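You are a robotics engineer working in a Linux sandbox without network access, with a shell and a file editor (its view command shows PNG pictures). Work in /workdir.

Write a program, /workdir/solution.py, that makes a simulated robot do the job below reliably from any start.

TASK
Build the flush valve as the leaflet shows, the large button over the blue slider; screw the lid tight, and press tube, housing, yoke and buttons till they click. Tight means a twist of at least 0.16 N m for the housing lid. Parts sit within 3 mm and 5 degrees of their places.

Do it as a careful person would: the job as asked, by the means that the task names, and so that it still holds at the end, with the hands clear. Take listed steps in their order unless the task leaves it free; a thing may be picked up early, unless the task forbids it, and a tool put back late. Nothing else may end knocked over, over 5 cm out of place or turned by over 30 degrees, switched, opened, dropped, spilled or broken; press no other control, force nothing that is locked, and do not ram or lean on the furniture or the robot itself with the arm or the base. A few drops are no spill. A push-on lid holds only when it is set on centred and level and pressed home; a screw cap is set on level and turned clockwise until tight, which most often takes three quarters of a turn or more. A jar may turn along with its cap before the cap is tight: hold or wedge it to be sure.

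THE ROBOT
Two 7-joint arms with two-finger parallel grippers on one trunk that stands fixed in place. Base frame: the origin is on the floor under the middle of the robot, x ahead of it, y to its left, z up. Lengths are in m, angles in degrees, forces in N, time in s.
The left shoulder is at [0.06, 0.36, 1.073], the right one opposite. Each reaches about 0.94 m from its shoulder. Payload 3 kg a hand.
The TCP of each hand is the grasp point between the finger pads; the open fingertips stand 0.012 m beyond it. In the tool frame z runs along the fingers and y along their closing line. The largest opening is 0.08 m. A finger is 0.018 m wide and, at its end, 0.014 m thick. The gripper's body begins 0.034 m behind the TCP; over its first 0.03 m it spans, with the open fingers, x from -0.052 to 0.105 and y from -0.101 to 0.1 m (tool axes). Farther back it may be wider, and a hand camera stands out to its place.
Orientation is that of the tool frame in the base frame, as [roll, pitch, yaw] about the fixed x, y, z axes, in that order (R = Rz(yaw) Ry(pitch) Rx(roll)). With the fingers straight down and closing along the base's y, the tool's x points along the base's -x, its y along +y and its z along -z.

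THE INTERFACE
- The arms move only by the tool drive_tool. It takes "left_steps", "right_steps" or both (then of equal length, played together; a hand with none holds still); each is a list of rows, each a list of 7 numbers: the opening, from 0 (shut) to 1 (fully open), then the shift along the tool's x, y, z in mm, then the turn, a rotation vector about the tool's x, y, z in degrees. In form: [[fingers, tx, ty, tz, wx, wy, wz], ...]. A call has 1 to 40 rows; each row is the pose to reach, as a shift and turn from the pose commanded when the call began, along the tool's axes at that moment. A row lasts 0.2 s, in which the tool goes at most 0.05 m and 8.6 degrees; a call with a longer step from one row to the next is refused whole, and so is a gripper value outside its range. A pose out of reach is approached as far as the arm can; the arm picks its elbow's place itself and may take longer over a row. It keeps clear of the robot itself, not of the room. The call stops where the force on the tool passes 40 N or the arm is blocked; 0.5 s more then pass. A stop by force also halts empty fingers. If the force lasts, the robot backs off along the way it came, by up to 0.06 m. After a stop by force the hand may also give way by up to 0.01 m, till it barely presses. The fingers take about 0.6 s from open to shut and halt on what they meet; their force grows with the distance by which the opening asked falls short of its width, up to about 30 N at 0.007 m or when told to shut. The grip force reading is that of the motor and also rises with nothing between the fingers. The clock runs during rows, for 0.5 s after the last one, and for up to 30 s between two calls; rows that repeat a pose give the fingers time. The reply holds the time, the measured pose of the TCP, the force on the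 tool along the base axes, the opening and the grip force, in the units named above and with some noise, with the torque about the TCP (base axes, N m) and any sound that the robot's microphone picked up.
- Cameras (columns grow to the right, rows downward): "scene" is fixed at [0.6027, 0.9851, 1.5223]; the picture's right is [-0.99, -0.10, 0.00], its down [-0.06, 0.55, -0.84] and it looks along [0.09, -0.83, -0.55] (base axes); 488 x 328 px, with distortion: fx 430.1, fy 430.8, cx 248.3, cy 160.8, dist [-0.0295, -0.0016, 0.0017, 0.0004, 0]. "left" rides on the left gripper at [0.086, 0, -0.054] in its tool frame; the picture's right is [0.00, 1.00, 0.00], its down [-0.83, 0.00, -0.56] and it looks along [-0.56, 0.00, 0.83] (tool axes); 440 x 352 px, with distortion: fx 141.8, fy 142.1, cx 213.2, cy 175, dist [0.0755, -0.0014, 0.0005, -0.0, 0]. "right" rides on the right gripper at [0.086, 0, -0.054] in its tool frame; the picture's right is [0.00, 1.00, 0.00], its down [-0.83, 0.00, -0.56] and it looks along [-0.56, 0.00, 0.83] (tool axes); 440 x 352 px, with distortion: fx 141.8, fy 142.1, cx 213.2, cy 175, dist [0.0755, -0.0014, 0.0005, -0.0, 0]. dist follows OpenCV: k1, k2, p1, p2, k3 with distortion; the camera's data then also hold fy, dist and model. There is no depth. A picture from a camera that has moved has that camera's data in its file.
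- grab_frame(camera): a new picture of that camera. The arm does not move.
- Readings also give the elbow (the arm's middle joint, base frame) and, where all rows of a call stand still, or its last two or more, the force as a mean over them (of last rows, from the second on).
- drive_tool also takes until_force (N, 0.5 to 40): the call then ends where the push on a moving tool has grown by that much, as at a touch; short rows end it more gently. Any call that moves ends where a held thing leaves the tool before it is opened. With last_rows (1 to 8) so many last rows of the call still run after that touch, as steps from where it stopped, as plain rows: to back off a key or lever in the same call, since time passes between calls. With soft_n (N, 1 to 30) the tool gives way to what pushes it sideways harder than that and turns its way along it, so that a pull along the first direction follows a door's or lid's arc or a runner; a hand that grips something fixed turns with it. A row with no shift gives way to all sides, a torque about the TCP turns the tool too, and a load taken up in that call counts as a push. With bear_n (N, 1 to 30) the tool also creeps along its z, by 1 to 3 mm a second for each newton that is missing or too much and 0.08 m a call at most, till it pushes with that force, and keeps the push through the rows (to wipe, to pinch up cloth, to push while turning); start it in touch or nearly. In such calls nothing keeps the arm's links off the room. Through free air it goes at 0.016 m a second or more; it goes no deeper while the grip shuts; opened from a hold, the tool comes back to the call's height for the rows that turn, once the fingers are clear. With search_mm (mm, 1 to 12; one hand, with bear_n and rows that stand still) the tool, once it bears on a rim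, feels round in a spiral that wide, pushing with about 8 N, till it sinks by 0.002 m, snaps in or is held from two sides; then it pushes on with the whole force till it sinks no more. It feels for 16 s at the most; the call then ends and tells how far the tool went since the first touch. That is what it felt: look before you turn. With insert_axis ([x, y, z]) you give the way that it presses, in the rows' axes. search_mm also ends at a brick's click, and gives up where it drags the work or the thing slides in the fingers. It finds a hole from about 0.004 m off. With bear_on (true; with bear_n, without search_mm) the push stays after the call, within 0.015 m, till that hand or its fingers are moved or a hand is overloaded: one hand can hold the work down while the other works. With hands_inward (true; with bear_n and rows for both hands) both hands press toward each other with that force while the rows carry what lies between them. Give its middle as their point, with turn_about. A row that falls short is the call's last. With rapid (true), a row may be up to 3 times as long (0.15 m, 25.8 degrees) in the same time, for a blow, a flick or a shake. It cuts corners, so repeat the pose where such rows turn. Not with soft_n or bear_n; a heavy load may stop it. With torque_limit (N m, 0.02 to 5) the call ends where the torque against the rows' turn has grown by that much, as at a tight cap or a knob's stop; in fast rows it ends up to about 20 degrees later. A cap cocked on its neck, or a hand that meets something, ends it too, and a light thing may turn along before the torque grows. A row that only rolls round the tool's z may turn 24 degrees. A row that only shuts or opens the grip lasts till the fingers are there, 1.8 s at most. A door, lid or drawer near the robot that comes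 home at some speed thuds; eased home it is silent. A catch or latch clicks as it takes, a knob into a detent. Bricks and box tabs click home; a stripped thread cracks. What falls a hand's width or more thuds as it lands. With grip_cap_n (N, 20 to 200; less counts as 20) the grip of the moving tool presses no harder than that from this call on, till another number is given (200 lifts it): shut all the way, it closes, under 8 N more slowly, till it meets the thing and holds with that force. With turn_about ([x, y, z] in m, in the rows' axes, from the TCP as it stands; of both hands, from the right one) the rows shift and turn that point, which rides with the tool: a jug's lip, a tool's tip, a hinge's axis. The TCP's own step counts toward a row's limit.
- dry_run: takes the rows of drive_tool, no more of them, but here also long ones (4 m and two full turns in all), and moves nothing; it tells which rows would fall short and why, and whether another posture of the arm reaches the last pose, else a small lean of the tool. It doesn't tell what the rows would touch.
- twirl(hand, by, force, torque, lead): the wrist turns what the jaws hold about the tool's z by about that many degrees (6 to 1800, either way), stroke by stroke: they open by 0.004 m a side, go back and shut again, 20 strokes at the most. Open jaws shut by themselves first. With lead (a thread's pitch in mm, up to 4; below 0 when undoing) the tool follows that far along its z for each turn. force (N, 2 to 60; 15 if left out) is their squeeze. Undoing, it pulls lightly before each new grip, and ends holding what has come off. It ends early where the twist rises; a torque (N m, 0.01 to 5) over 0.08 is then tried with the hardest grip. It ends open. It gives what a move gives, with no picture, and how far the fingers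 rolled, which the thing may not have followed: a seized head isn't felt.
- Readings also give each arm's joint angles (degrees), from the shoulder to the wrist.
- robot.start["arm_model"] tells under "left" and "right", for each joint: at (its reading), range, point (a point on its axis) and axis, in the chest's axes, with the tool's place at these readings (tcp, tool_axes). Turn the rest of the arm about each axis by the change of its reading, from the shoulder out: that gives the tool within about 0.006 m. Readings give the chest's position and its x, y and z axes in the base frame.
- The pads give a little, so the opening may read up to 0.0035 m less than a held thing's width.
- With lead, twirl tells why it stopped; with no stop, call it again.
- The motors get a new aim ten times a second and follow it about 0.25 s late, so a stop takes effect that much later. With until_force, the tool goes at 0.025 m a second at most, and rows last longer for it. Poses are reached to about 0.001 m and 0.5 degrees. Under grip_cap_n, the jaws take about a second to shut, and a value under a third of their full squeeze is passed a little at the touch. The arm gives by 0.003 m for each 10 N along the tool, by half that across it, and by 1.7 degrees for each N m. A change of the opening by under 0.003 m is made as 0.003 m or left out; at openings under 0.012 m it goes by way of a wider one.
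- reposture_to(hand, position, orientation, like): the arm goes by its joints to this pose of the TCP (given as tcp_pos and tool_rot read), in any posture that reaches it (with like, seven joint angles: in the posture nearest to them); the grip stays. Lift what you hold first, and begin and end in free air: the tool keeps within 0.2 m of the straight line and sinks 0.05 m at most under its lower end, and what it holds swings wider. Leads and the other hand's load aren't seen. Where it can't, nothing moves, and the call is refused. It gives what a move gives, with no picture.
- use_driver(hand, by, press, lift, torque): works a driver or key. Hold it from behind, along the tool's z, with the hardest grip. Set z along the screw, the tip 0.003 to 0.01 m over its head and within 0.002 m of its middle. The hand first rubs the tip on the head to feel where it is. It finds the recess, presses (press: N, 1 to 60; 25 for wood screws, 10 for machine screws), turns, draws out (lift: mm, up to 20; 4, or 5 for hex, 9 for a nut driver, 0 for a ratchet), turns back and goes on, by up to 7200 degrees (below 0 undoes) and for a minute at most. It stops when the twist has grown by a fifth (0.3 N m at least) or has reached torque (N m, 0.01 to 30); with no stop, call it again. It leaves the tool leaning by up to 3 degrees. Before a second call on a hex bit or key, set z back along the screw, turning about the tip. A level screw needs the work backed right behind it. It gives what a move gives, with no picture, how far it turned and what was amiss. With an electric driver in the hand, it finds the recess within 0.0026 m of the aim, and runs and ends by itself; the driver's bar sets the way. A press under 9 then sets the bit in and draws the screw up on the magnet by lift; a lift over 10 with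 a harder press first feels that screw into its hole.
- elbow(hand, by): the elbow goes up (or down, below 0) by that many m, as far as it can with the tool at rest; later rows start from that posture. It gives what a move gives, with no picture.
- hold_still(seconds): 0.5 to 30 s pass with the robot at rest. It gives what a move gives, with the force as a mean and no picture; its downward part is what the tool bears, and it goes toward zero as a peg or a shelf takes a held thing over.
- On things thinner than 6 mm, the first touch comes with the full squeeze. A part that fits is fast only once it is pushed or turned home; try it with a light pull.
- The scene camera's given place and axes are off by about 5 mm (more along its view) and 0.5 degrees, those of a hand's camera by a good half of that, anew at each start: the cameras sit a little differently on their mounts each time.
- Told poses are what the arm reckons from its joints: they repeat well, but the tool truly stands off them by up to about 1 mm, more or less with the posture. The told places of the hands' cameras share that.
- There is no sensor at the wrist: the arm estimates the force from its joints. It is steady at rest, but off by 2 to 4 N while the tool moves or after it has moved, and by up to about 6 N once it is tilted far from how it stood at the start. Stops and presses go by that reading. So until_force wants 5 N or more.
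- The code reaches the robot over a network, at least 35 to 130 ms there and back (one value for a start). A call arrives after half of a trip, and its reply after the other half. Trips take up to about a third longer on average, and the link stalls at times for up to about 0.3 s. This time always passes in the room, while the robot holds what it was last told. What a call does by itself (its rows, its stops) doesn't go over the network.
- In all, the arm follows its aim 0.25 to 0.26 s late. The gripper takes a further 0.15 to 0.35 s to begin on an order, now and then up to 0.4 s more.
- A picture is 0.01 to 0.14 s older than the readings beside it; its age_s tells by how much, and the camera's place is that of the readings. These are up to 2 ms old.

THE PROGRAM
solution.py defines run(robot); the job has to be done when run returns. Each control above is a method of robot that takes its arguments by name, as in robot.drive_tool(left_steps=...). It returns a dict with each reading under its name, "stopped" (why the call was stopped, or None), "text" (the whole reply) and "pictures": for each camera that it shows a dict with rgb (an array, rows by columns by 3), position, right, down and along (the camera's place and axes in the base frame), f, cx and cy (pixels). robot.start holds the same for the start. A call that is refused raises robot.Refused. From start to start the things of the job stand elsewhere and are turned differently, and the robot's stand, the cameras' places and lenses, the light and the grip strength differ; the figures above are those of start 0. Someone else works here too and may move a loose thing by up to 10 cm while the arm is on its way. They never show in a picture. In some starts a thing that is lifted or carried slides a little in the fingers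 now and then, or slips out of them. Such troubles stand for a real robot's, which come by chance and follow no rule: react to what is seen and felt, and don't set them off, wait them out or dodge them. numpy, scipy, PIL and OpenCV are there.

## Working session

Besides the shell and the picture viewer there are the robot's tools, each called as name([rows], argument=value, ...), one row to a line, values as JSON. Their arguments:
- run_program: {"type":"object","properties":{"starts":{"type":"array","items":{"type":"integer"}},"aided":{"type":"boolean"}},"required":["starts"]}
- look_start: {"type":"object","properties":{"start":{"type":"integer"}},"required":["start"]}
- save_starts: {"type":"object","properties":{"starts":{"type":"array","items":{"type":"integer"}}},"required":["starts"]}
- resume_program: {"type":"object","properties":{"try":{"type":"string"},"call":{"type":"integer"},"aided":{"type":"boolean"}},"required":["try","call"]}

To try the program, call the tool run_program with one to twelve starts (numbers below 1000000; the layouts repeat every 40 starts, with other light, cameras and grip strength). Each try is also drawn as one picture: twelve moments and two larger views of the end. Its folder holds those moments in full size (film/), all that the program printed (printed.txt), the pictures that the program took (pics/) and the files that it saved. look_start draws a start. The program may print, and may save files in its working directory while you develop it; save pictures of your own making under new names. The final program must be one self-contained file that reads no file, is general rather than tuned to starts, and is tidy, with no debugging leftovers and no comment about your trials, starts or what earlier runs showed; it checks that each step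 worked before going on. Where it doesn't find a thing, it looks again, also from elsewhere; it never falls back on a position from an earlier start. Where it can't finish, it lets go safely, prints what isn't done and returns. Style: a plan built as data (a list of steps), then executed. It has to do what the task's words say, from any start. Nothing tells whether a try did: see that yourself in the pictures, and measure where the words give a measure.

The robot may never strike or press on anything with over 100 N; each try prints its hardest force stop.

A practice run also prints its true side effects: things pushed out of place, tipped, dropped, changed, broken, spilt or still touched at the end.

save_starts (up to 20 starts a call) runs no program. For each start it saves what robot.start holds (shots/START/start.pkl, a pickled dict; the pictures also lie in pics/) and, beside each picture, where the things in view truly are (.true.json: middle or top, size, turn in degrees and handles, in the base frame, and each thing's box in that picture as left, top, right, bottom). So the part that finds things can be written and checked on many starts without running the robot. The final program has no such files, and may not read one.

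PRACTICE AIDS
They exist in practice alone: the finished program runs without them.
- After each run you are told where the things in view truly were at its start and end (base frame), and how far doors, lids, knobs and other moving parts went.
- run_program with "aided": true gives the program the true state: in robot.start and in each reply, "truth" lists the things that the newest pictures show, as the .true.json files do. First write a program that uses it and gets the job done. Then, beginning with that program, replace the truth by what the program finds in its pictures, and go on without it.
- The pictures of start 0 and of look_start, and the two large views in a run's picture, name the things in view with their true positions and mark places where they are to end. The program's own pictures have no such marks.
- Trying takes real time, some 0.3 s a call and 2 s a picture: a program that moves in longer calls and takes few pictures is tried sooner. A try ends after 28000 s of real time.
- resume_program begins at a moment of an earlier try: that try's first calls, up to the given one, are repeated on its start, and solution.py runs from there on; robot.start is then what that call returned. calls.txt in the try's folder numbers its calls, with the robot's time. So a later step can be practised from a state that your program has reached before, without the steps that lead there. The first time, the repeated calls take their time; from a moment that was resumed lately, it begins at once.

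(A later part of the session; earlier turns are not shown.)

```bash
cd /workdir && ls && cat build.sh && wc -l src/* && cat src/a_*.py src/b_*.py src/c_*.py
```

```text
__pycache__
build.sh
chk.py
dev.py
dims.py
exp
old
p1.py
pics
rec.py
runs
shots
solution.py
src
start0
t10.py
t11.py
t12.py
t13.py
t14.py
t15.py
t16.py
t2.py
t3.py
t4.py
t5.py
t6.py
t7.py
t8.py
t9.py
tmp
tools.py
#!/bin/bash
cd /workdir
if [ "$1" = final ]; then cat src/[a-z]_*.py > solution.py; else cat src/[a-z]_*.py $1 rec.py > solution.py; fi
python3 -m py_compile solution.py && python3 -m pyflakes solution.py 2>/dev/null | head; wc -l solution.py
   89 src/a_head.py
  152 src/b_shapes.py
  115 src/c_view.py
   52 src/d_find.py
  129 src/e_fit.py
  216 src/f_arm.py
  278 src/g_plan.py
  499 src/h_job.py
 1530 total
"""Build the flush valve on its seat, in the order of the leaflet.

The hand cameras find each part by its colour and measure it by its edges, against a model of its shape.
FITTINGS says where each part goes and PLAN lists the steps, both at the end of this file. Each step checks its
result; after a mishap it finds the parts again, stands up what has fallen over and begins anew.
"""
import copy
import itertools
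from dataclasses import dataclass, field
from functools import cached_property

import cv2
import numpy as np
from scipy import ndimage
from scipy.linalg import block_diag
from scipy.spatial.transform import Rotation

MM = 1e-3
TABLE, FRONT = 0.74, 0.52     # the table's height, and the x of its front edge
X, Y, Z = np.eye(3)


# ---------------------------------------------------------------- poses (4 x 4)

def frame(place=(0, 0, 0), axes=np.eye(3)):
    pose = np.eye(4)
    pose[:3, :3], pose[:3, 3] = axes, place
    return pose


def shift(x=0.0, y=0.0, z=0.0):
    return frame((x, y, z))


def spin(axis, degrees=1.0):
    return frame(axes=cv2.Rodrigues(np.radians(np.multiply(axis, degrees), dtype=float))[0])


def inverse(pose):
    return frame(-pose[:3, :3].T @ pose[:3, 3], pose[:3, :3].T)


def apply(pose, points):
    return points @ pose[:3, :3].T + pose[:3, 3]


def turn_of(pose):
    return Rotation.from_matrix(pose[:3, :3]).as_rotvec(degrees=True)


def bearing(vector):
    return np.degrees(np.arctan2(vector[1], vector[0]))


def yaw_of(pose):
    return bearing(pose[:, 0])


def wrap(degrees, period=360):
    return (degrees + period / 2) % period - period / 2


def unit(vectors):
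    return vectors / np.maximum(np.linalg.norm(vectors, axis=-1, keepdims=True), 1e-12)


def standing(x, y, yaw=0.0, z=TABLE):
    return shift(x, y, z) @ spin(Z, yaw)


def pointing_down(heading, lean=0.0):
    """Tool axes with the camera looking toward heading; a positive lean points the fingers that way too."""
    return spin(Z, heading) @ spin(Y, 180 - lean)


def heading_of(pose):
    return wrap(bearing(pose[:, 1]) - 90)


def at_height(pose, z):
    return shift(z=z - pose[2, 3]) @ pose


def distance(one, two):
    return np.linalg.norm(one[:3, 3] - two[:3, 3])


def tilt_of(pose):
    return np.degrees(np.arccos(np.clip(pose[2, 2], -1, 1)))


# ---------------------------------------------------------------- shapes

class Solid:
    """An upright prism, given in mm: round (a diameter) or square-cut (two sides), maybe with a hole."""

    def __init__(self, stuff, low, high, outer, hole=None, at=(0, 0)):
        self.stuff, self.z = stuff, np.array([low, high]) * MM
        self.outer = np.atleast_1d(outer) * MM / 2
        self.hole = None if hole is None else np.atleast_1d(hole) * MM / 2
        self.at = np.array([*at, 0]) * MM

    @staticmethod
    def _crossing(half, origin, rays):
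        if len(half) == 1:
            slant = rays[:, 0] ** 2 + rays[:, 1] ** 2
            middle = -(origin[..., 0] * rays[:, 0] + origin[..., 1] * rays[:, 1]) / slant
            square = middle ** 2 - (origin[..., 0] ** 2 + origin[..., 1] ** 2 - half[0] ** 2) / slant
            root = np.sign(square) * np.sqrt(np.abs(square))
            return middle - root, middle + root
        one, two = (-half - origin[..., :2]) / rays[:, :2], (half - origin[..., :2]) / rays[:, :2]
        near, far = np.minimum(one, two), np.maximum(one, two)
        return np.maximum(near[:, 0], near[:, 1]), np.minimum(far[:, 0], far[:, 1])

    def hit(self, origin, rays):
        """How far each ray goes till it meets the solid, and on which face: 0 end, 1 outside, 2 inside."""
        origin = origin - self.at
        one, two = ((z - origin[..., 2]) / rays[:, 2] for z in self.z)
        enter, leave = self._crossing(self.outer, origin, rays)
        end = np.minimum(one, two)
        far, leave = np.maximum(end, enter), np.minimum(np.maximum(one, two), leave)
        face = (enter > end).astype(int)
        if self.hole is not None:
            enter, wall = self._crossing(self.hole, origin, rays)
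            within = (enter < far) & (far < wall)
            far, face = np.where(within, wall, far), np.where(within, 2, face)
        return np.where((far < leave) & (far > 0), far, np.inf), face

    def outline(self, eye, step):
        """Points on the solid's edges and on its contours as seen from eye, with their directions."""
        lines, points, along = [], [], []
        for half in (self.outer, self.hole):
            if half is None:
                continue
            if len(half) == 1:
                angle = np.linspace(0, 2 * np.pi, max(8, int(2 * np.pi * half[0] / step)), endpoint=False)
                ring = np.stack([np.cos(angle), np.sin(angle), 0 * angle], 1)
                points += [ring * half[0] + Z * z for z in self.z]
                along += [np.cross(Z, ring)] * 2
                away = eye[:2] - self.at[:2]
                corners = []
                if half is self.outer and np.hypot(*away) > half[0]:
                    angle = np.arctan2(away[1], away[0]) + np.array([-1, 1]) * np.arccos(half[0] / np.hypot(*away))
                    corners = np.stack([np.cos(angle), np.sin(angle)], 1) * half[0]
            else:
                corners = np.array([(-1, -1), (1, -1), (1, 1), (-1, 1)]) * half
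                lines += [((*corners[k - 1], z), (*corners[k], z)) for k in range(4) for z in self.z]
            lines += [((*corner, self.z[0]), (*corner, self.z[1])) for corner in corners]
        for start, end in np.array(lines):
            count = int(np.linalg.norm(end - start) / step)
            points.append(start + np.outer((np.arange(count) + 1) / (count + 1), end - start))
            along.append(np.tile(unit(end - start), (count, 1)))
        return np.concatenate(points) + self.at, np.concatenate(along)

    @cached_property
    def points(self):
        return self.outline(10 * X, 2 * MM)[0]


STUFFS = ("table", "wood", "white", "chrome", "dark", "red", "yellow", "teal", "blue", "green", "paper", "hand")
STUFF = {name: index for index, name in enumerate(STUFFS)}

SHAPES = {
    "seat": [Solid("white", 0, 9, 89), Solid("white", 9, 25.5, 56, 36), Solid("white", 25.5, 32.7, 74.5, 36),
             Solid("white", 32.7, 36, 68.5, 60),
             *(Solid("white", 32.7, 42.5, (5, 11.5), at=(29.2 * side, 0)) for side in (-1, 1)),
             *(Solid("white", 32.7, 42.5, (11.5, 5), at=(0, 29.2 * side)) for side in (-1, 1))],
    "seal": [Solid("red", 0, 3.3, 48, 20), Solid("red", 3.3, 15, 30, 20)],
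    "tube": [Solid("dark", 0, 12, 18.5), Solid("dark", 12, 17.5, 32), Solid("dark", 17.5, 96, 23.5, 18.6)],
    "float": [Solid("yellow", 0, 33, 43.4, 25)],
    "housing": [Solid("white", 0, 77.5, 57.8, 53),
                *(Solid("white", 27, 43.7, (19, 21.8), (8.8, 8.8), at=(40.9 * side, 0)) for side in (-1, 1)),
                Solid("white", 77.5, 89.3, 50.7, 44.7)],
    "lid": [Solid("teal", 0, 12, 58.5, 52), Solid("teal", 12, 14.8, 58.5, 25.8)],
    "post": [Solid("dark", 0, 79.8, (7.7, 7.7))],
    "blue slider": [Solid("blue", 0, 23.6, (19.5, 25.8), (9, 9))],
    "green slider": [Solid("green", 0, 23.6, (19.5, 25.8), (9, 9))],
    "yoke": [*(Solid("white", 0, 8, (20, 21.8), (8.4, 8.4), at=(39.9 * side, 0)) for side in (-1, 1)),
             Solid("white", 8, 14, (99.8, 21.8)), Solid("chrome", 14, 17, (63.2, 36)),
             Solid("chrome", 17, 24.8, (38.6, 36), (33, 30.2), at=(-12.3, 0)),
             Solid("chrome", 17, 24.8, (27.6, 36), (22.2, 30.2), at=(17.8, 0))],
    "large button": [Solid("chrome", 0, 17.7, (31.2, 28.2)),
                     *(Solid("blue", 17.7, 17.9, 8, at=(6 * side, 0)) for side in (-1, 1))],
    "small button": [Solid("chrome", 0, 17.7, (20, 28.2)), Solid("green", 17.7, 17.9, 8)],
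    "stand": [Solid("wood", 0, 27.6, (170, 60.5))],
    "leaflet foot": [Solid("paper", 0, 1, (420, 60), at=(0, 30))],
    "leaflet": [Solid("paper", 0, min(1.45 * (back + 10), 270), (424, 10), at=(0, back + 5)) for back in range(0, 200, 10)],
}


def kind_of(name):
    return name.split(" #")[0]


@dataclass(eq=False)
class Body:
    """Parts that move as one, each with its place in the body."""
    parts: dict
    pose: np.ndarray

    def place(self, name):
        return self.pose @ self.parts[name]

    def scene(self):
        return [(SHAPES[kind_of(name)], self.place(name)) for name in self.parts]

    def points(self):
        return np.concatenate([apply(pose, solid.points) for solids, pose in self.scene() for solid in solids])


def single(name, pose):
    return Body({name: np.eye(4)}, pose)


def top_of(*bodies):
    return max(body.points()[:, 2].max() for body in bodies)


def foot_of(body):
    return body.points()[:, 2].min()


def middle_of(body):
    points = Body(body.parts, np.eye(4)).points()
    return apply(body.pose, (points.min(0) + points.max(0)) / 2)


def cast(scene, origin, rays):
    """Trace rays through a scene of (solids, pose) pairs and onto the table: distance, stuff, face, item."""
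    with np.errstate(divide="ignore"):
        far = np.where(rays[:, 2] < 0, (TABLE - origin[..., 2]) / rays[:, 2], np.inf)
    stuff, face, item = np.zeros(len(rays), int), np.zeros(len(rays), int), np.full(len(rays), -1)
    for index, (solids, pose) in enumerate(scene):
        start, ways = apply(inverse(pose), origin), rays @ pose[:3, :3]
        ways = np.where(np.abs(ways) < 1e-6, 1e-6, ways)
        for solid in solids:
            met, side = solid.hit(start, ways)
            nearer = met < far
            far[nearer], face[nearer] = met[nearer], side[nearer]
            stuff[nearer], item[nearer] = STUFF[solid.stuff], index
    return far, stuff, face, item


# ---------------------------------------------------------------- pictures

# Colours are taken relative to the table's, which takes out the light and the camera's colour cast.
COLOURS = {"table": (0.85, 0.85, 0.85), "wood": (0.9, 0.81, 0.71), "white": (1.25, 1.43, 1.74),
           "chrome": (0.9, 1.05, 1.3), "dark": (0.45, 0.5, 0.6), "red": (1.1, 0.5, 0.5),
           "yellow": (1.62, 1.55, 0.76), "teal": (0.44, 1.03, 1.27), "blue": (0.51, 0.88, 1.72),
           "green": (0.62, 1.22, 0.83), "paper": (1.4, 1.55, 1.75), "hand": (0.4, 0.4, 0.5)}
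TINTS = {"table": (0, 0.02), "wood": (0.12, -0.2), "white": (-0.12, 0.25), "red": (0.7, -0.35),
         "yellow": (0.07, -0.65), "teal": (-0.6, 0.55), "blue": (-0.3, 0.85), "green": (-0.55, -0.05)}
FACE_SHADES = np.array([1, 0.65, 0.4])
CHROMA = 2.0


def opponent(rgb):
    red, green, blue = np.moveaxis(np.asarray(rgb), -1, 0)
    return np.stack([(red + green + blue) / 3, CHROMA * (red - green), CHROMA * (blue - (red + green) / 2)], -1)


def fingers(width):
    """The fingers and the palm in the tool frame, a little enlarged: what hides things from the hand's camera."""
    half = width / MM / 2
    return [Solid("hand", -130, -31, (52, 212)),
            *(Solid("hand", low, high, (wide, thick), at=(0, side * (half + inner + thick / 2)))
              for side in (-1, 1)
              for low, high, wide, inner, thick in ((-11, 14, 22, -1, 17), (-22, -6, 24, 1, 22), (-40, -16, 28, 3, 28)))]


class Camera:
    """What holds for all pictures of one hand's camera: its pose on the tool and the colour of the table in it."""

    def __init__(self, picture, tool):
        left, _, right = np.linalg.svd(np.array([picture["right"], picture["down"], picture["along"]]).T)
        self.mount, self.certainty, self.tables = inverse(tool) @ frame(picture["position"], left @ right), np.eye(6), []

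    @property
    def table(self):
        return np.median(self.tables, 0)


class View:
    """One picture of a hand's camera; load is the scene of what the hand holds."""

    def __init__(self, picture, camera, tool, width, load=()):
        self.camera, self.tool, self.hand, self.load = camera, tool, (fingers(width), tool), load
        self.rgb = cv2.GaussianBlur(np.asarray(picture["rgb"], np.float32), (0, 0), 0.6)
        self.focus = np.array([picture["f"], picture.get("fy", picture["f"])])
        self.middle = np.array([picture["cx"], picture["cy"]])
        self.dist = np.array(picture.get("dist", np.zeros(5)), float)
        self.size = np.array(self.rgb.shape[1::-1])

    @property
    def pose(self):
        return self.tool @ self.camera.mount

    @property
    def eye(self):
        return self.pose[:3, 3]

    def _distort(self, x, y):
        k1, k2, p1, p2, k3 = self.dist
        r2 = np.minimum(x * x + y * y, 9)
        gain = 1 + r2 * (k1 + r2 * (k2 + r2 * k3))
        return np.stack([x * gain + 2 * p1 * x * y + p2 * (r2 + 2 * x * x),
                         y * gain + 2 * p2 * x * y + p1 * (r2 + 2 * y * y)], -1)

    def project(self, points):
        seen = apply(inverse(self.pose), points)
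        depth = np.maximum(seen[..., 2], 1e-3)
        return self._distort(seen[..., 0] / depth, seen[..., 1] / depth) * self.focus + self.middle

    def rays(self, pixels):
        flat = cv2.undistortPoints(((pixels - self.middle) / self.focus).reshape(-1, 1, 2), np.eye(3), self.dist)[:, 0]
        return unit(np.column_stack([flat, np.ones(len(flat))])) @ self.pose[:3, :3].T

    def inside(self, pixels, margin=2):
        return np.all((pixels > margin) & (pixels < self.size - 1 - margin), axis=-1)

    @staticmethod
    def sample(image, pixels, how=cv2.INTER_LINEAR):
        """Values of an image at a grid (rows by columns by 2) of pixels."""
        return cv2.remap(image, pixels.astype(np.float32), None, how)

    def table_colour(self):
        """The commonest colour of the work area in this picture."""
        points = np.stack(np.meshgrid(np.arange(0.54, 0.85, 0.006), np.arange(-0.5, 0.35, 0.006), [TABLE]), -1)
        points = points.reshape(-1, 3)
        pixels = self.project(points)
        free = self.inside(pixels) & (cast([self.hand], self.eye, unit(points - self.eye))[3] < 0)
        colours = self.sample(self.rgb, pixels[free][None])[0] + 1
        level = colours.mean(1, keepdims=True)
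        tints = colours / level
        tint = np.median(tints, 0)
        for reach in (0.1, 0.05, 0.03):
            tint = np.mean(tints[np.argsort(np.linalg.norm(tints - tint, axis=1))[:int(len(tints) * (0.4 + 4 * reach))]], 0)
        return tint * np.median(level)

    @cached_property
    def colours(self):
        return opponent((self.rgb + 1) / self.camera.table).astype(np.float32)

    @cached_property
    def shares(self):
        """For each stuff a map of the pixels that look like it; the map of "hand" marks those that the hand leaves free."""
        level, tint = self.colours[..., 0], self.colours[..., 1:] / self.colours[..., :1] / CHROMA
        nearest = np.argmin([((tint - np.float32(each)) ** 2).sum(-1) for each in TINTS.values()], 0)
        looks = {name: nearest == index for index, name in enumerate(TINTS)}
        looks["chrome"] = looks["white"]
        looks["dark"] = looks["white"] & (level < 1.25) | (looks["table"] | looks["wood"]) & (level < 0.45)
        looks["paper"] = ~(looks["table"] & (tint[..., 1] < 0.08) | looks["wood"])
        pixels = np.stack(np.meshgrid(*map(np.arange, self.size)), -1)[::2, ::2]
        free = cast([self.hand, *self.load], self.eye, self.rays(pixels.reshape(-1, 2)))[3] < 0
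        looks["hand"] = cv2.resize(free.reshape(pixels.shape[:2]).astype(np.uint8), tuple(self.size)) > 0
        return np.stack([looks[name] & looks["hand"] for name in STUFFS], -1) * np.uint8(255)
```

```bash
cd /workdir && cat src/h_*.py
```

```text
# ---------------------------------------------------------------- the job

STAND = {"stand": np.eye(4), "tube": shift(-58 * MM, 0, 16 * MM),
         "post #1": shift(4 * MM, 0, 8 * MM), "post #2": shift(58 * MM, 0, 8 * MM)}
# What stands on the table, large things first, with the turns to try; 0 is square to the robot.
LAYOUT = [({"leaflet foot": np.eye(4)}, range(-35, 36, 5)), (STAND, range(-180, 180, 6))] + [
    ({name: np.eye(4)}, turns) for name, turns in (
        ("seat", range(-45, 45, 10)), ("housing", range(-90, 90, 10)), ("yoke", range(-90, 90, 8)),
        ("lid", [0]), ("float", [0]), ("seal", [0]),
        ("blue slider", range(-90, 90, 15)), ("green slider", range(-90, 90, 15)),
        ("large button", range(-90, 90, 15)), ("small button", range(-90, 90, 15)))]
LOOKOUTS = {"left": [(0.70, 0.15)], "right": [(0.70, -0.10), (0.72, -0.33)]}
FEELERS = [np.zeros(3)] + [apply(spin(Z, turn), 1.3 * MM * X) for turn in (0, 180, 60, 240, 120, 300)]
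SEEN = 0.35
PITCH, LID_HOME = 3 * MM, TABLE + 112.5 * MM     # the lid's thread, and the height of its foot at the thread's end
PUSH = 30


def is_turnless(body):
    return all(map(is_round, body.parts)) and abs(body.pose[2, 2]) > 0.9


def on_table(body, turn=0, handicap=0.0):
    """A gauge for a body that rests on the table, from a guess that is turned by so much."""
    pivot = frame(body.pose[:3, 3] if is_upright(body.pose) else middle_of(body))
    if turn:
        body = Body(body.parts, pivot @ spin(Z, turn) @ inverse(pivot) @ body.pose)
    return Gauge(body, (10, 10, 0, 0, 0, 0 if is_turnless(body) else 10), pivot, handicap)


def divider_contrast(views, pose):
    """How much brighter the wall between the yoke's two pockets is than its surroundings, were the yoke at pose."""
    points = np.stack(np.meshgrid([2, 5.5, 9], np.arange(-11, 12), [24.8]), -1)[:, :, 0] * MM
    levels = [np.log(view.sample(view.rgb, view.project(apply(pose, points)), cv2.INTER_CUBIC).clip(0) + 10) for view in views]
    return np.mean(levels, (0, 1, 3)) @ (-1, 2, -1)


class Job:
    def __init__(self, robot):
        self.left, self.right, self.bench = Hand(robot, "left"), Hand(robot, "right"), Bench()
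        self.hands, self.clicked, self.taken_from = (self.left, self.right), set(), {}

    # ---- getting about

    def travel(self, hand, goal):
        """Rise, go across clear of everything, and come down to goal."""
        room, start = Room(self.bench.bodies), hand.pose
        for z in itertools.count(max(start[2, 3], goal[2, 3]), 0.01):
            up, over = at_height(start, z), at_height(goal, z)
            if z > 1.05 or not any(room.tightness(hand.sweeps(pose)) for pose in [up, *hand.route(up, over, 0.02)]):
                break
        hand.go(hand.within_reach(up), hand.within_reach(over), goal)

    def park(self, hand):
        goal = shift(0.63, 0.6 * hand.sign, 1.0) @ pointing_down(0)
        if distance(hand.pose, goal) > 0.01:
            self.travel(hand, goal)

    def use(self, hand):
        self.park(self.left if hand is self.right else self.right)
        hand.raise_elbow()
        return hand

    def circle(self, hand, x, y, lowest, count=3):
        """Pictures from all round, with the tool upright at this place or as near as it gets."""
        room = Room(self.bench.bodies)
        for z in itertools.count(lowest, 0.01):
            tool = hand.within_reach(shift(x, y, z) @ pointing_down(0))
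            if z > 1.05 or not any(room.tightness(hand.sweeps(tool @ spin(Z, turn))) for turn in range(0, 360, 15)):
                break
        turn = np.copysign(360 / count, hand.swing(hand.pose))
        self.travel(self.use(hand), tool @ spin(Z, hand.swing(tool) - turn * (count - 1) / 2))
        views = [hand.look()]
        for _ in range(count - 1):
            hand.roll(turn)
            views.append(hand.look())
        return views

    # ---- looking

    def sweep(self):
        views = [view for hand in self.hands for x, y in LOOKOUTS[hand.side] for view in self.circle(hand, x, y, 0.95, 4)]
        for view in views:
            view.camera.tables.append(view.table_colour())
        return views

    def refresh(self, name, views, turns=(0,), **options):
        """Measure anew where the body stands that this part belongs to, trying these turns from how it stood."""
        body = self.bench.body_of(name)
        guesses = [on_table(Body(body.parts, body.pose), turn, 0.1 * (turn == 90)) for turn in turns]
        if len(guesses) > 1:
            guesses = [self.bench.best_fit(views, guesses, reaches=(5, 3, 2, 1.5))]
        gauge = self.bench.best_fit(views, guesses, **options)
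        if gauge.score < SEEN:
            raise Lost(name)
        body.pose = gauge.body.pose

    def inspect(self, turns=range(-40, 41, 10)):
        """Measure the valve from close by and all round."""
        valve = self.bench.valve
        views = self.circle(self.right, *valve.pose[:2, 3], top_of(valve) + 0.03)
        self.refresh("seat", views, turns, calibrate=True)

    def face_yoke(self):
        """See at which end the yoke has its large pocket."""
        yoke = self.bench.body_of("yoke")
        views = self.circle(self.right, *yoke.pose[:2, 3], top_of(yoke) + 0.06, 4)
        self.refresh("yoke", views)
        yoke.pose = max(yoke.pose, yoke.pose @ spin(Z, 180), key=lambda pose: divider_contrast(views, pose))

    def guesses(self, body, maps):
        """Gauges for where the maps show a body, in each way that it can rest, and for where a part may have stuck."""
        name, room = next(iter(body.parts)), Room(self.bench.without(*body.parts))
        loose, bare = kind_of(name) in HANDLING, name == "seat" and "housing" not in body.parts
        for rest in resting_poses(name) if loose else [standing(0, 0, yaw_of(body.pose))]:
            turnless = bare or is_turnless(Body(body.parts, rest))
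            turns = [0] if turnless else range(0, 360, 12) if loose else range(-42, 43, 6)
            peaks = itertools.islice(maps.find(body.parts, [spin(Z, turn) @ rest for turn in turns], room), 3)
            turns = (0, -12, 12, 90, 168, 180, 192, 270) if loose and not turnless else [0]
            starts = [on_table(Body(found.parts, found.pose), turn) for _, found in peaks for turn in turns]
            best = self.bench.best_fit(maps.views, starts, reaches=(5, 3, 2, 1.5))
            if best:
                yield on_table(best.body, handicap=0 if is_upright(rest) else 0.05)
            if best and loose:
                yield Gauge(single(name, best.body.pose), (5, 5, 4, 8, 8, 8), frame(middle_of(best.body)), handicap=0.15)
        yield on_table(Body(body.parts, body.pose), handicap=0 if tilt_of(body.pose) < 1 else 0.1)
        poses = [self.taken_from[name]] if name in self.taken_from else []
        for step in FITTINGS:
            if step.part == name and step.on in self.bench.valve.parts:
                poses += [shift(z=height * MM) @ self.bench.place_for(step) for height in np.arange(0, step.mouth + 4, 4)]
        yield from (Gauge(single(name, pose), (2, 2, 2, 3, 3, 0 if is_round(name) else 3)) for pose in poses)

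    def seek(self, body, height=None, reach=None):
        """Look for a body from a height over its place and this far round it, or else all over the table."""
        if height:
            place = middle_of(body)[:2]
            far = place[1] > 0 and self.right.spare_reach(standing(*place) @ pointing_down(0)) < -0.05
            maps = Survey(self.circle(self.left if far else self.right, *place, height, 4), place - reach, place + reach)
        else:
            maps = Survey(self.sweep())
        gauge = self.bench.best_fit(maps.views, list(self.guesses(body, maps)))
        if gauge and gauge.score > SEEN + 0.1:
            body.pose = gauge.body.pose
            return True
        return False

    def relocate(self, name):
        """Find a part again: round its last place or all over the table, and then from close by."""
        if name != "seat":
            self.unload()
        body = self.bench.body_of(name)
        for scope in ((0.96, 0.2), ()):
            if self.seek(body, *scope):
                self.unload()
                if body is self.bench.valve:
                    return self.inspect()
                if self.seek(body, top_of(body) + 0.04, 0.09):
                    return None
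        raise Lost(name, "was not found")

    def check_load(self, hand, view, slides=(0,)):
        """Measure how the part sits in the fingers, were it to have slid down by one of these distances."""
        (name,), view.load = hand.load.parts, ()
        guesses = [Gauge(single(name, shift(z=-slide) @ hand.carried().pose), (0.7, 0.2, 1, 0.2, 1, 0), hand.pose,
                         handicap=0.05 * bool(slide)) for slide in slides]
        gauge = self.bench.best_fit([view], guesses, reaches=(3, 2, 1.5, 1.5))
        if gauge.score > SEEN and (gauge.handicap or not handling_of(name).soft):
            hand.load.pose = inverse(hand.pose) @ gauge.body.pose
        view.load = hand.carried().scene()

    # ---- handling

    def take(self, name, move):
        hand, planned, handling = self.use(move.hand), self.bench.pose_of(name), handling_of(name)
        width, tool = width_in(name, move.hold), planned @ inverse(move.hold)
        hand.opening = min(width + 2 * PLAY, hand.WIDEST)
        alone = len(self.bench.body_of(name).parts) == 1 and is_upright(planned)
        for clearance in (0.08, 0.025):
            self.travel(hand, hand.within_reach(at_height(tool, top_of(single(name, planned)) + clearance)))
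            self.refresh(name, [hand.look()], (0, 90) if alone and handling.alike > 90 else [0])
            change = inverse(planned) @ self.bench.pose_of(name)
            if np.linalg.norm(change[:3, 3]) > 8 * MM or np.linalg.norm(turn_of(change)) > 12:
                raise Mishap(f"the {name} has moved")
            tool = self.bench.pose_of(name) @ inverse(move.hold)
        hand.go(at_height(tool, hand.pose[2, 3]))
        hand.lower(tool[2, 3], 8, pace=4 * MM)
        if hand.pose[2, 3] > tool[2, 3] + 2.5 * MM:
            hand.rise(0.04)
            raise Lost(name, "could not be reached")
        hand.grip(width - 5 * MM if handling.soft else 0)
        if not handling.soft and abs(hand.width - width) > 3.5 * MM:
            hand.grip(width + 2 * PLAY)
            hand.rise(0.04)
            raise Lost(name, "was not gripped as meant")
        off = inverse(hand.pose) @ tool
        hand.load = self.bench.detach(name)
        self.taken_from[name] = hand.load.pose
        hand.load.pose = shift(off[0, 3], 0, off[2, 3]) @ spin(Y, turn_of(off)[1]) @ move.hold
        self.check_load(hand, hand.look())
        hand.rise(0.03, pace=0.01)

    def release(self, hand):
        part, (name,) = hand.carried(), hand.load.parts
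        opening = max(width_in(name, hand.load.pose), hand.width) + PLAY
        hand.load = None
        self.bench.bodies.append(part)
        hand.grip(opening)
        hand.rise(max(top_of(part) + 0.025 - hand.pose[2, 3], 0.02), pace=0.01)
        return part

    def settle(self, hand):
        """Let go of a part, and take it to rest on the table below."""
        part = self.release(hand)
        (name,), (x, y, _) = part.parts, middle_of(part)
        rights = tilt_of(part.pose) < handling_of(name).rights + 20
        part.pose = grounded(name, spin(Z, yaw_of(part.pose)) if rights else part.pose, x, y)

    def set_down(self, hand, target):
        goal = target @ inverse(hand.load.pose)
        self.travel(hand, shift(z=hand.sag() + 0.01) @ goal)
        hand.lower(max(goal[2, 3] - 2 * MM, goal[2, 3] + TABLE + MM - hand.bulk(goal, hand.width)[:, 2].min()), 6)
        self.settle(hand)

    def unload(self):
        """Put what the hands hold on a free spot."""
        for hand in self.hands:
            if hand.load and hand.empty:
                self.settle(hand)
            elif hand.load:
                (name,), targets = hand.load.parts, self.bench.free_targets(hand.carried(), (hand, self.right))
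                move = self.bench.planner(self.use(hand), name).placing(hand.pose, hand.load.pose, targets)
                unturned = min(targets, key=lambda each: np.linalg.norm(turn_of(inverse(each[1]) @ hand.carried().pose)))
                self.set_down(hand, move.target if move else unturned[1])

    def carry(self, name, move):
        self.take(name, move)
        self.set_down(move.hand, move.target)

    def way_aside(self, name, also=()):
        """The cheapest move of a part to a spot where the right hand takes it easily."""
        part = single(name, self.bench.pose_of(name))
        return cheapest(self.bench.move(hand, name, self.bench.free_targets(part, (hand, self.right), also))
                        for hand in (self.right, self.left))

    def clear_round(self, name):
        """Set aside a loose part that stands close to this one."""
        middle = middle_of(single(name, self.bench.pose_of(name)))
        gaps = {other: np.linalg.norm(middle_of(body) - middle) for body in self.bench.bodies for other in body.parts
                if len(body.parts) == 1 and other != name and kind_of(other) in HANDLING}
        for other in sorted(gaps, key=gaps.get):
            move = gaps[other] < 0.12 and self.way_aside(other, [single(other, self.bench.pose_of(other))])
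            if move:
                return self.carry(other, move)
        raise Lost(name, "cannot be taken where it is")

    def tip(self, name):
        """Tip a fallen part toward upright, at a spot that has room for the leaning hand."""
        part, planner = single(name, self.bench.pose_of(name)), self.bench.planner(self.right, name)
        move, start = planner.tipping(part.pose, self.bench.spots(part, [self.right]))
        if not move:
            raise Lost(name, "cannot be stood up")
        if planner.taking(part.pose, move.hold) > 1:
            first = cheapest(self.bench.move(hand, name, [(0, start)]) for hand in (self.right, self.left))
            if not first:
                return self.clear_round(name)
            self.carry(name, first)
        self.carry(name, move)
        return self.relocate(name)

    def fetch(self, step):
        """Get a part into the right hand, by way of a free spot if that is better; the target that it is held for."""
        name = step.part
        for _ in range(6):
            if not is_upright(self.bench.pose_of(name)):
                self.tip(name)
                continue
            if name == "yoke":
                self.face_yoke()
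            move = self.bench.move(self.right, name, self.bench.targets(step))
            best = move if move and move.cost < DETOUR else cheapest([move, self.way_aside(name)])
            if not best:
                self.clear_round(name)
            elif best is move:
                self.take(name, move)
                return move.target
            else:
                self.carry(name, best)
        raise Mishap(f"there is no way to take the {name}")

    def insert(self, step, target):
        """Put the part that the right hand holds in its place."""
        hand, bench = self.right, self.bench

        def goal(height):
            return shift(z=(height - step.drop) * MM) @ target @ inverse(hand.load.pose)

        above = shift(z=hand.sag()) @ goal(step.mouth + 5)
        self.travel(hand, above)
        view, valve = hand.look(), on_table(Body(bench.valve.parts, bench.valve.pose))
        self.check_load(hand, view, np.arange(0, hand.sag(), 2 * MM))
        bench.measure([view], [valve])
        if valve.score < SEEN or distance(valve.body.pose, bench.valve.pose) > 3 * MM:
            raise Lost("seat")
        home, hover, hand.clicks = goal(step.drop)[2, 3], goal(step.mouth + 7), 0
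        entered = home + min(step.mouth / 2, 7) * MM
        for offset in FEELERS:
            hand.aim(frame(offset) @ hover)
            hand.lower(home - (0 if step.drop else 3 * MM), 7)
            if hand.pose[2, 3] < entered:
                break
            hover = at_height(hover, hand.pose[2, 3] + 3 * MM)
            hand.rise(3 * MM)
        else:
            hand.aim(hover)
            hand.search(8, 4)
            hand.lower(home, 7)
        for force in (step.press, step.press + 8):
            if step.press and hand.pose[2, 3] < entered and not hand.clicks:
                hand.lower(home - 0.025, force, pace=MM)
        if hand.clicks:
            self.clicked.add(step.part)
        elif hand.pose[2, 3] > (home + 3 * MM if step.press else entered):
            hand.go(at_height(hand.pose, above[2, 3]), pace=0.01)
            raise Lost("seat", f"did not take the {step.part}")
        self.release(hand)

    def verify(self, step):
        """See that the part sits in its place, and count it to the valve."""
        bench, name, valve = self.bench, step.part, self.bench.valve
        bench.attach(name, bench.place_for(step))
        views = self.circle(self.right, *valve.pose[:2, 3], top_of(valve) + 0.03)
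        whole = on_table(Body(valve.parts, valve.pose))
        bench.measure(views, [whole], reaches=(5, 4, 3, 2))
        if max(whole.score, whole.support["seat"]) < SEEN:
            raise Lost("seat")
        valve.pose, place = whole.body.pose, valve.parts[name]
        gauge = Gauge(bench.detach(name), (2, 2, 2, 1, 1, 0 if is_round(name) else 3))
        bench.bodies.append(gauge.body)
        bench.measure(views, [on_table(valve), gauge], calibrate=True, reaches=(3, 2, 1.5, 1.5))
        if name not in self.clicked and (gauge.score < SEEN or not bench.in_place(step)):
            raise Lost(name, "does not sit in its place")
        off = inverse(valve.pose @ place) @ gauge.body.pose
        bench.attach(name, valve.pose @ place @ standing(*off[:2, 3], yaw_of(off), 0))

    # ---- steps

    def survey(self):
        """Find everything on the table, and with that how the cameras sit on the hands."""
        views, bodies = self.sweep(), []
        maps = Survey(views)
        for parts, turns in LAYOUT:
            score, body = next(maps.find(dict(parts), [standing(0, 0, turn - 90) for turn in turns], Room(bodies)), (0, None))
            if score < 0.2:
                raise Mishap(f"the {next(iter(parts))} was not found")
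            bodies.append(single("leaflet", body.pose) if "leaflet foot" in parts else body)
        self.bench.bodies = bodies
        self.bench.measure(views, [on_table(body) for body in bodies[1:]], calibrate=True)

    def make_room(self, steps):
        """Set aside the parts that the growing valve would bar the way to."""
        future = copy.deepcopy(self.bench)
        for step in steps:
            near = np.linalg.norm((future.pose_of(step.part) - future.valve.pose)[:2, 3]) < 0.17
            if near and "housing" in future.valve.parts:
                move = future.move(self.right, step.part, future.targets(step))
                aside = (not move or move.cost > DETOUR) and self.way_aside(step.part, [future.valve])
                if aside:
                    self.carry(step.part, aside)
            future.attach(step.part, future.pose_of(step.on) @ step.pose)

    def install(self, step):
        if not self.bench.in_place(step):
            self.insert(step, self.fetch(step))
        self.verify(step)

    def press(self, step):
        """Press a part down with the fingertips, if it has not clicked yet."""
        hand, part = self.right, single(step.part, self.bench.pose_of(step.part))
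        if step.part in self.clicked:
            return
        hand.opening, hand.clicks = step.tips * MM, 0
        tool = min((shift(*part.pose[:2, 3], top_of(part) + 0.03) @ pointing_down(yaw_of(part.pose) + turn)
                    for turn in (0, 180)), key=lambda pose: abs(hand.swing(pose)))
        self.travel(self.use(hand), tool)
        hand.lower(top_of(part) - 0.015, 33, pace=MM)
        hand.rise(0.03)
        self.inspect([0])
        if not hand.clicks:
            print(f"No click was heard from the {step.part}.")

    def reach_lid(self, opening, height, stroke):
        """Bring the TCP down to a height over the lid's foot, turned back by half a stroke; how far it stays above."""
        hand, tool = self.use(self.right), frame(apply(self.bench.pose_of("lid"), Z * height)) @ pointing_down(0)
        tool = tool @ spin(Z, hand.swing(tool) - stroke / 2)
        hand.opening = opening
        self.travel(hand, shift(z=0.03) @ tool)
        hand.lower(tool[2, 3], 8, pace=3 * MM)
        return hand.pose[2, 3] - tool[2, 3]

    def turn_lid(self, stroke, push):
        """Turn clockwise under a push; how far the hand got. The valve slides to where the hand is."""
        hand, valve = self.right, self.bench.valve
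        hand.send([np.zeros(6)] * 5, bear_n=push, bear_on=True)
        before = hand.swing(hand.pose)
        hand.roll(stroke, pace=stroke / 32, bear_n=push)
        valve.pose = frame((hand.pose - valve.pose)[:3, 3] * (1, 1, 0)) @ valve.pose
        return before - hand.swing(hand.pose)

    def leave_lid(self, stroke, sunk):
        """Lift the hand off and measure the valve; how far it has turned along."""
        valve, before = self.bench.valve, yaw_of(self.bench.valve.pose)
        valve.parts["lid"] = shift(z=-sunk) @ valve.parts["lid"]
        self.right.rise(0.03)
        self.inspect(range(0, -min(int(stroke) + 10, 160), -14))
        return wrap(before - yaw_of(valve.pose))

    def screw_down(self, stroke):
        """Take the lid by its rim and run it down its thread."""
        hand, width = self.right, 2 * SHAPES["lid"][0].outer[0]
        short = self.reach_lid(width + 2 * PLAY, 20 * MM, stroke)
        hand.grip(0)
        held = abs(hand.width - width) < 4 * MM and short < 3 * MM
        turned = self.turn_lid(stroke, PUSH / 2) if held else 0
        hand.grip(width + 2 * PLAY)
        self.leave_lid(stroke, turned / 360 * PITCH)

    def twist_home(self, stroke):
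        """Turn the lid with the fingertips pressed on its top, which cannot slide down as a grip does; tells if it is tight.

        Under PUSH the valve holds on the table up to about 0.26 N m, so the lid is tight once the valve turns along."""
        hand, tips = self.right, SHAPES["lid"][-1].z[1] + 12 * MM
        touched = self.reach_lid(34 * MM, tips - 6 * MM, stroke) > 2.5 * MM
        if touched:
            self.turn_lid(stroke, PUSH)
        pushed, foot = touched and hand.force[2] > PUSH - 4, hand.pose[2, 3] - tips
        home = foot < LID_HOME + 3.5 * MM
        spun = self.leave_lid(stroke, self.bench.pose_of("lid")[2, 3] - (LID_HOME if home else foot))
        return home and pushed and spun > 25

    def tighten(self):
        for _ in range(12):
            thread = (self.bench.pose_of("lid")[2, 3] - LID_HOME) / PITCH * 360
            if thread > 90:
                self.screw_down(min(thread, 255))
            elif self.twist_home(135):
                return
        raise Mishap("the lid did not get tight")

    def finish(self):
        for hand in self.hands:
            self.park(hand)

    def attempt(self, action, *details):
        """Carry out a step; after a mishap look for what is missing, empty the hands and begin the step again."""
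        lost = []
        for _ in range(8):
            try:
                while lost:
                    self.relocate(lost[-1])
                    lost.pop()
                self.unload()
                getattr(self, action)(*details)
                return True
            except Mishap as mishap:
                print(f"{action}: {mishap}")
                if isinstance(mishap, Lost) and mishap.part not in lost:
                    lost.append(mishap.part)
        return False


FITTINGS = [
    Fitting("seal", "seat", (0, 34), mouth=9),
    Fitting("tube", "seal", (0, 4), mouth=11, press=26),
    Fitting("float", "tube", (0, 18), mouth=78, drop=18),
    Fitting("housing", "seat", (0, 34), mouth=100, press=30, tips=36),
    Fitting("lid", "housing", (0, 87), mouth=13),
    Fitting("post #1", "housing", (-40.8, 30), mouth=14.5),
    Fitting("post #2", "housing", (40.8, 30), mouth=14.5),
    Fitting("blue slider", "housing", (-40.8, 44.5), mouth=65.5, drop=11),
    Fitting("green slider", "housing", (40.8, 44.5), mouth=65.5, drop=11),
    Fitting("yoke", "housing", (0, 102.5), mouth=7.5, press=25, tips=22),
    Fitting("large button", "yoke", (-12.3, 16.5), mouth=8.3, press=20),
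    Fitting("small button", "yoke", (17.8, 16.5), mouth=8.3, press=20),
]
PLAN = [("survey",), ("make_room", FITTINGS), ("inspect",)]
for fitting in FITTINGS:
    PLAN += [("install", fitting)] + [("press", fitting)] * bool(fitting.press) + [("tighten",)] * (fitting.part == "lid")


def run(robot):
    job = Job(robot)
    for index, step in enumerate(PLAN):
        if not job.attempt(*step):
            print("Not done:", ", ".join(" ".join([action, *(each.part for each in details if isinstance(each, Fitting))])
                                         for action, *details in PLAN[index:]))
            break
    job.attempt("finish")
```

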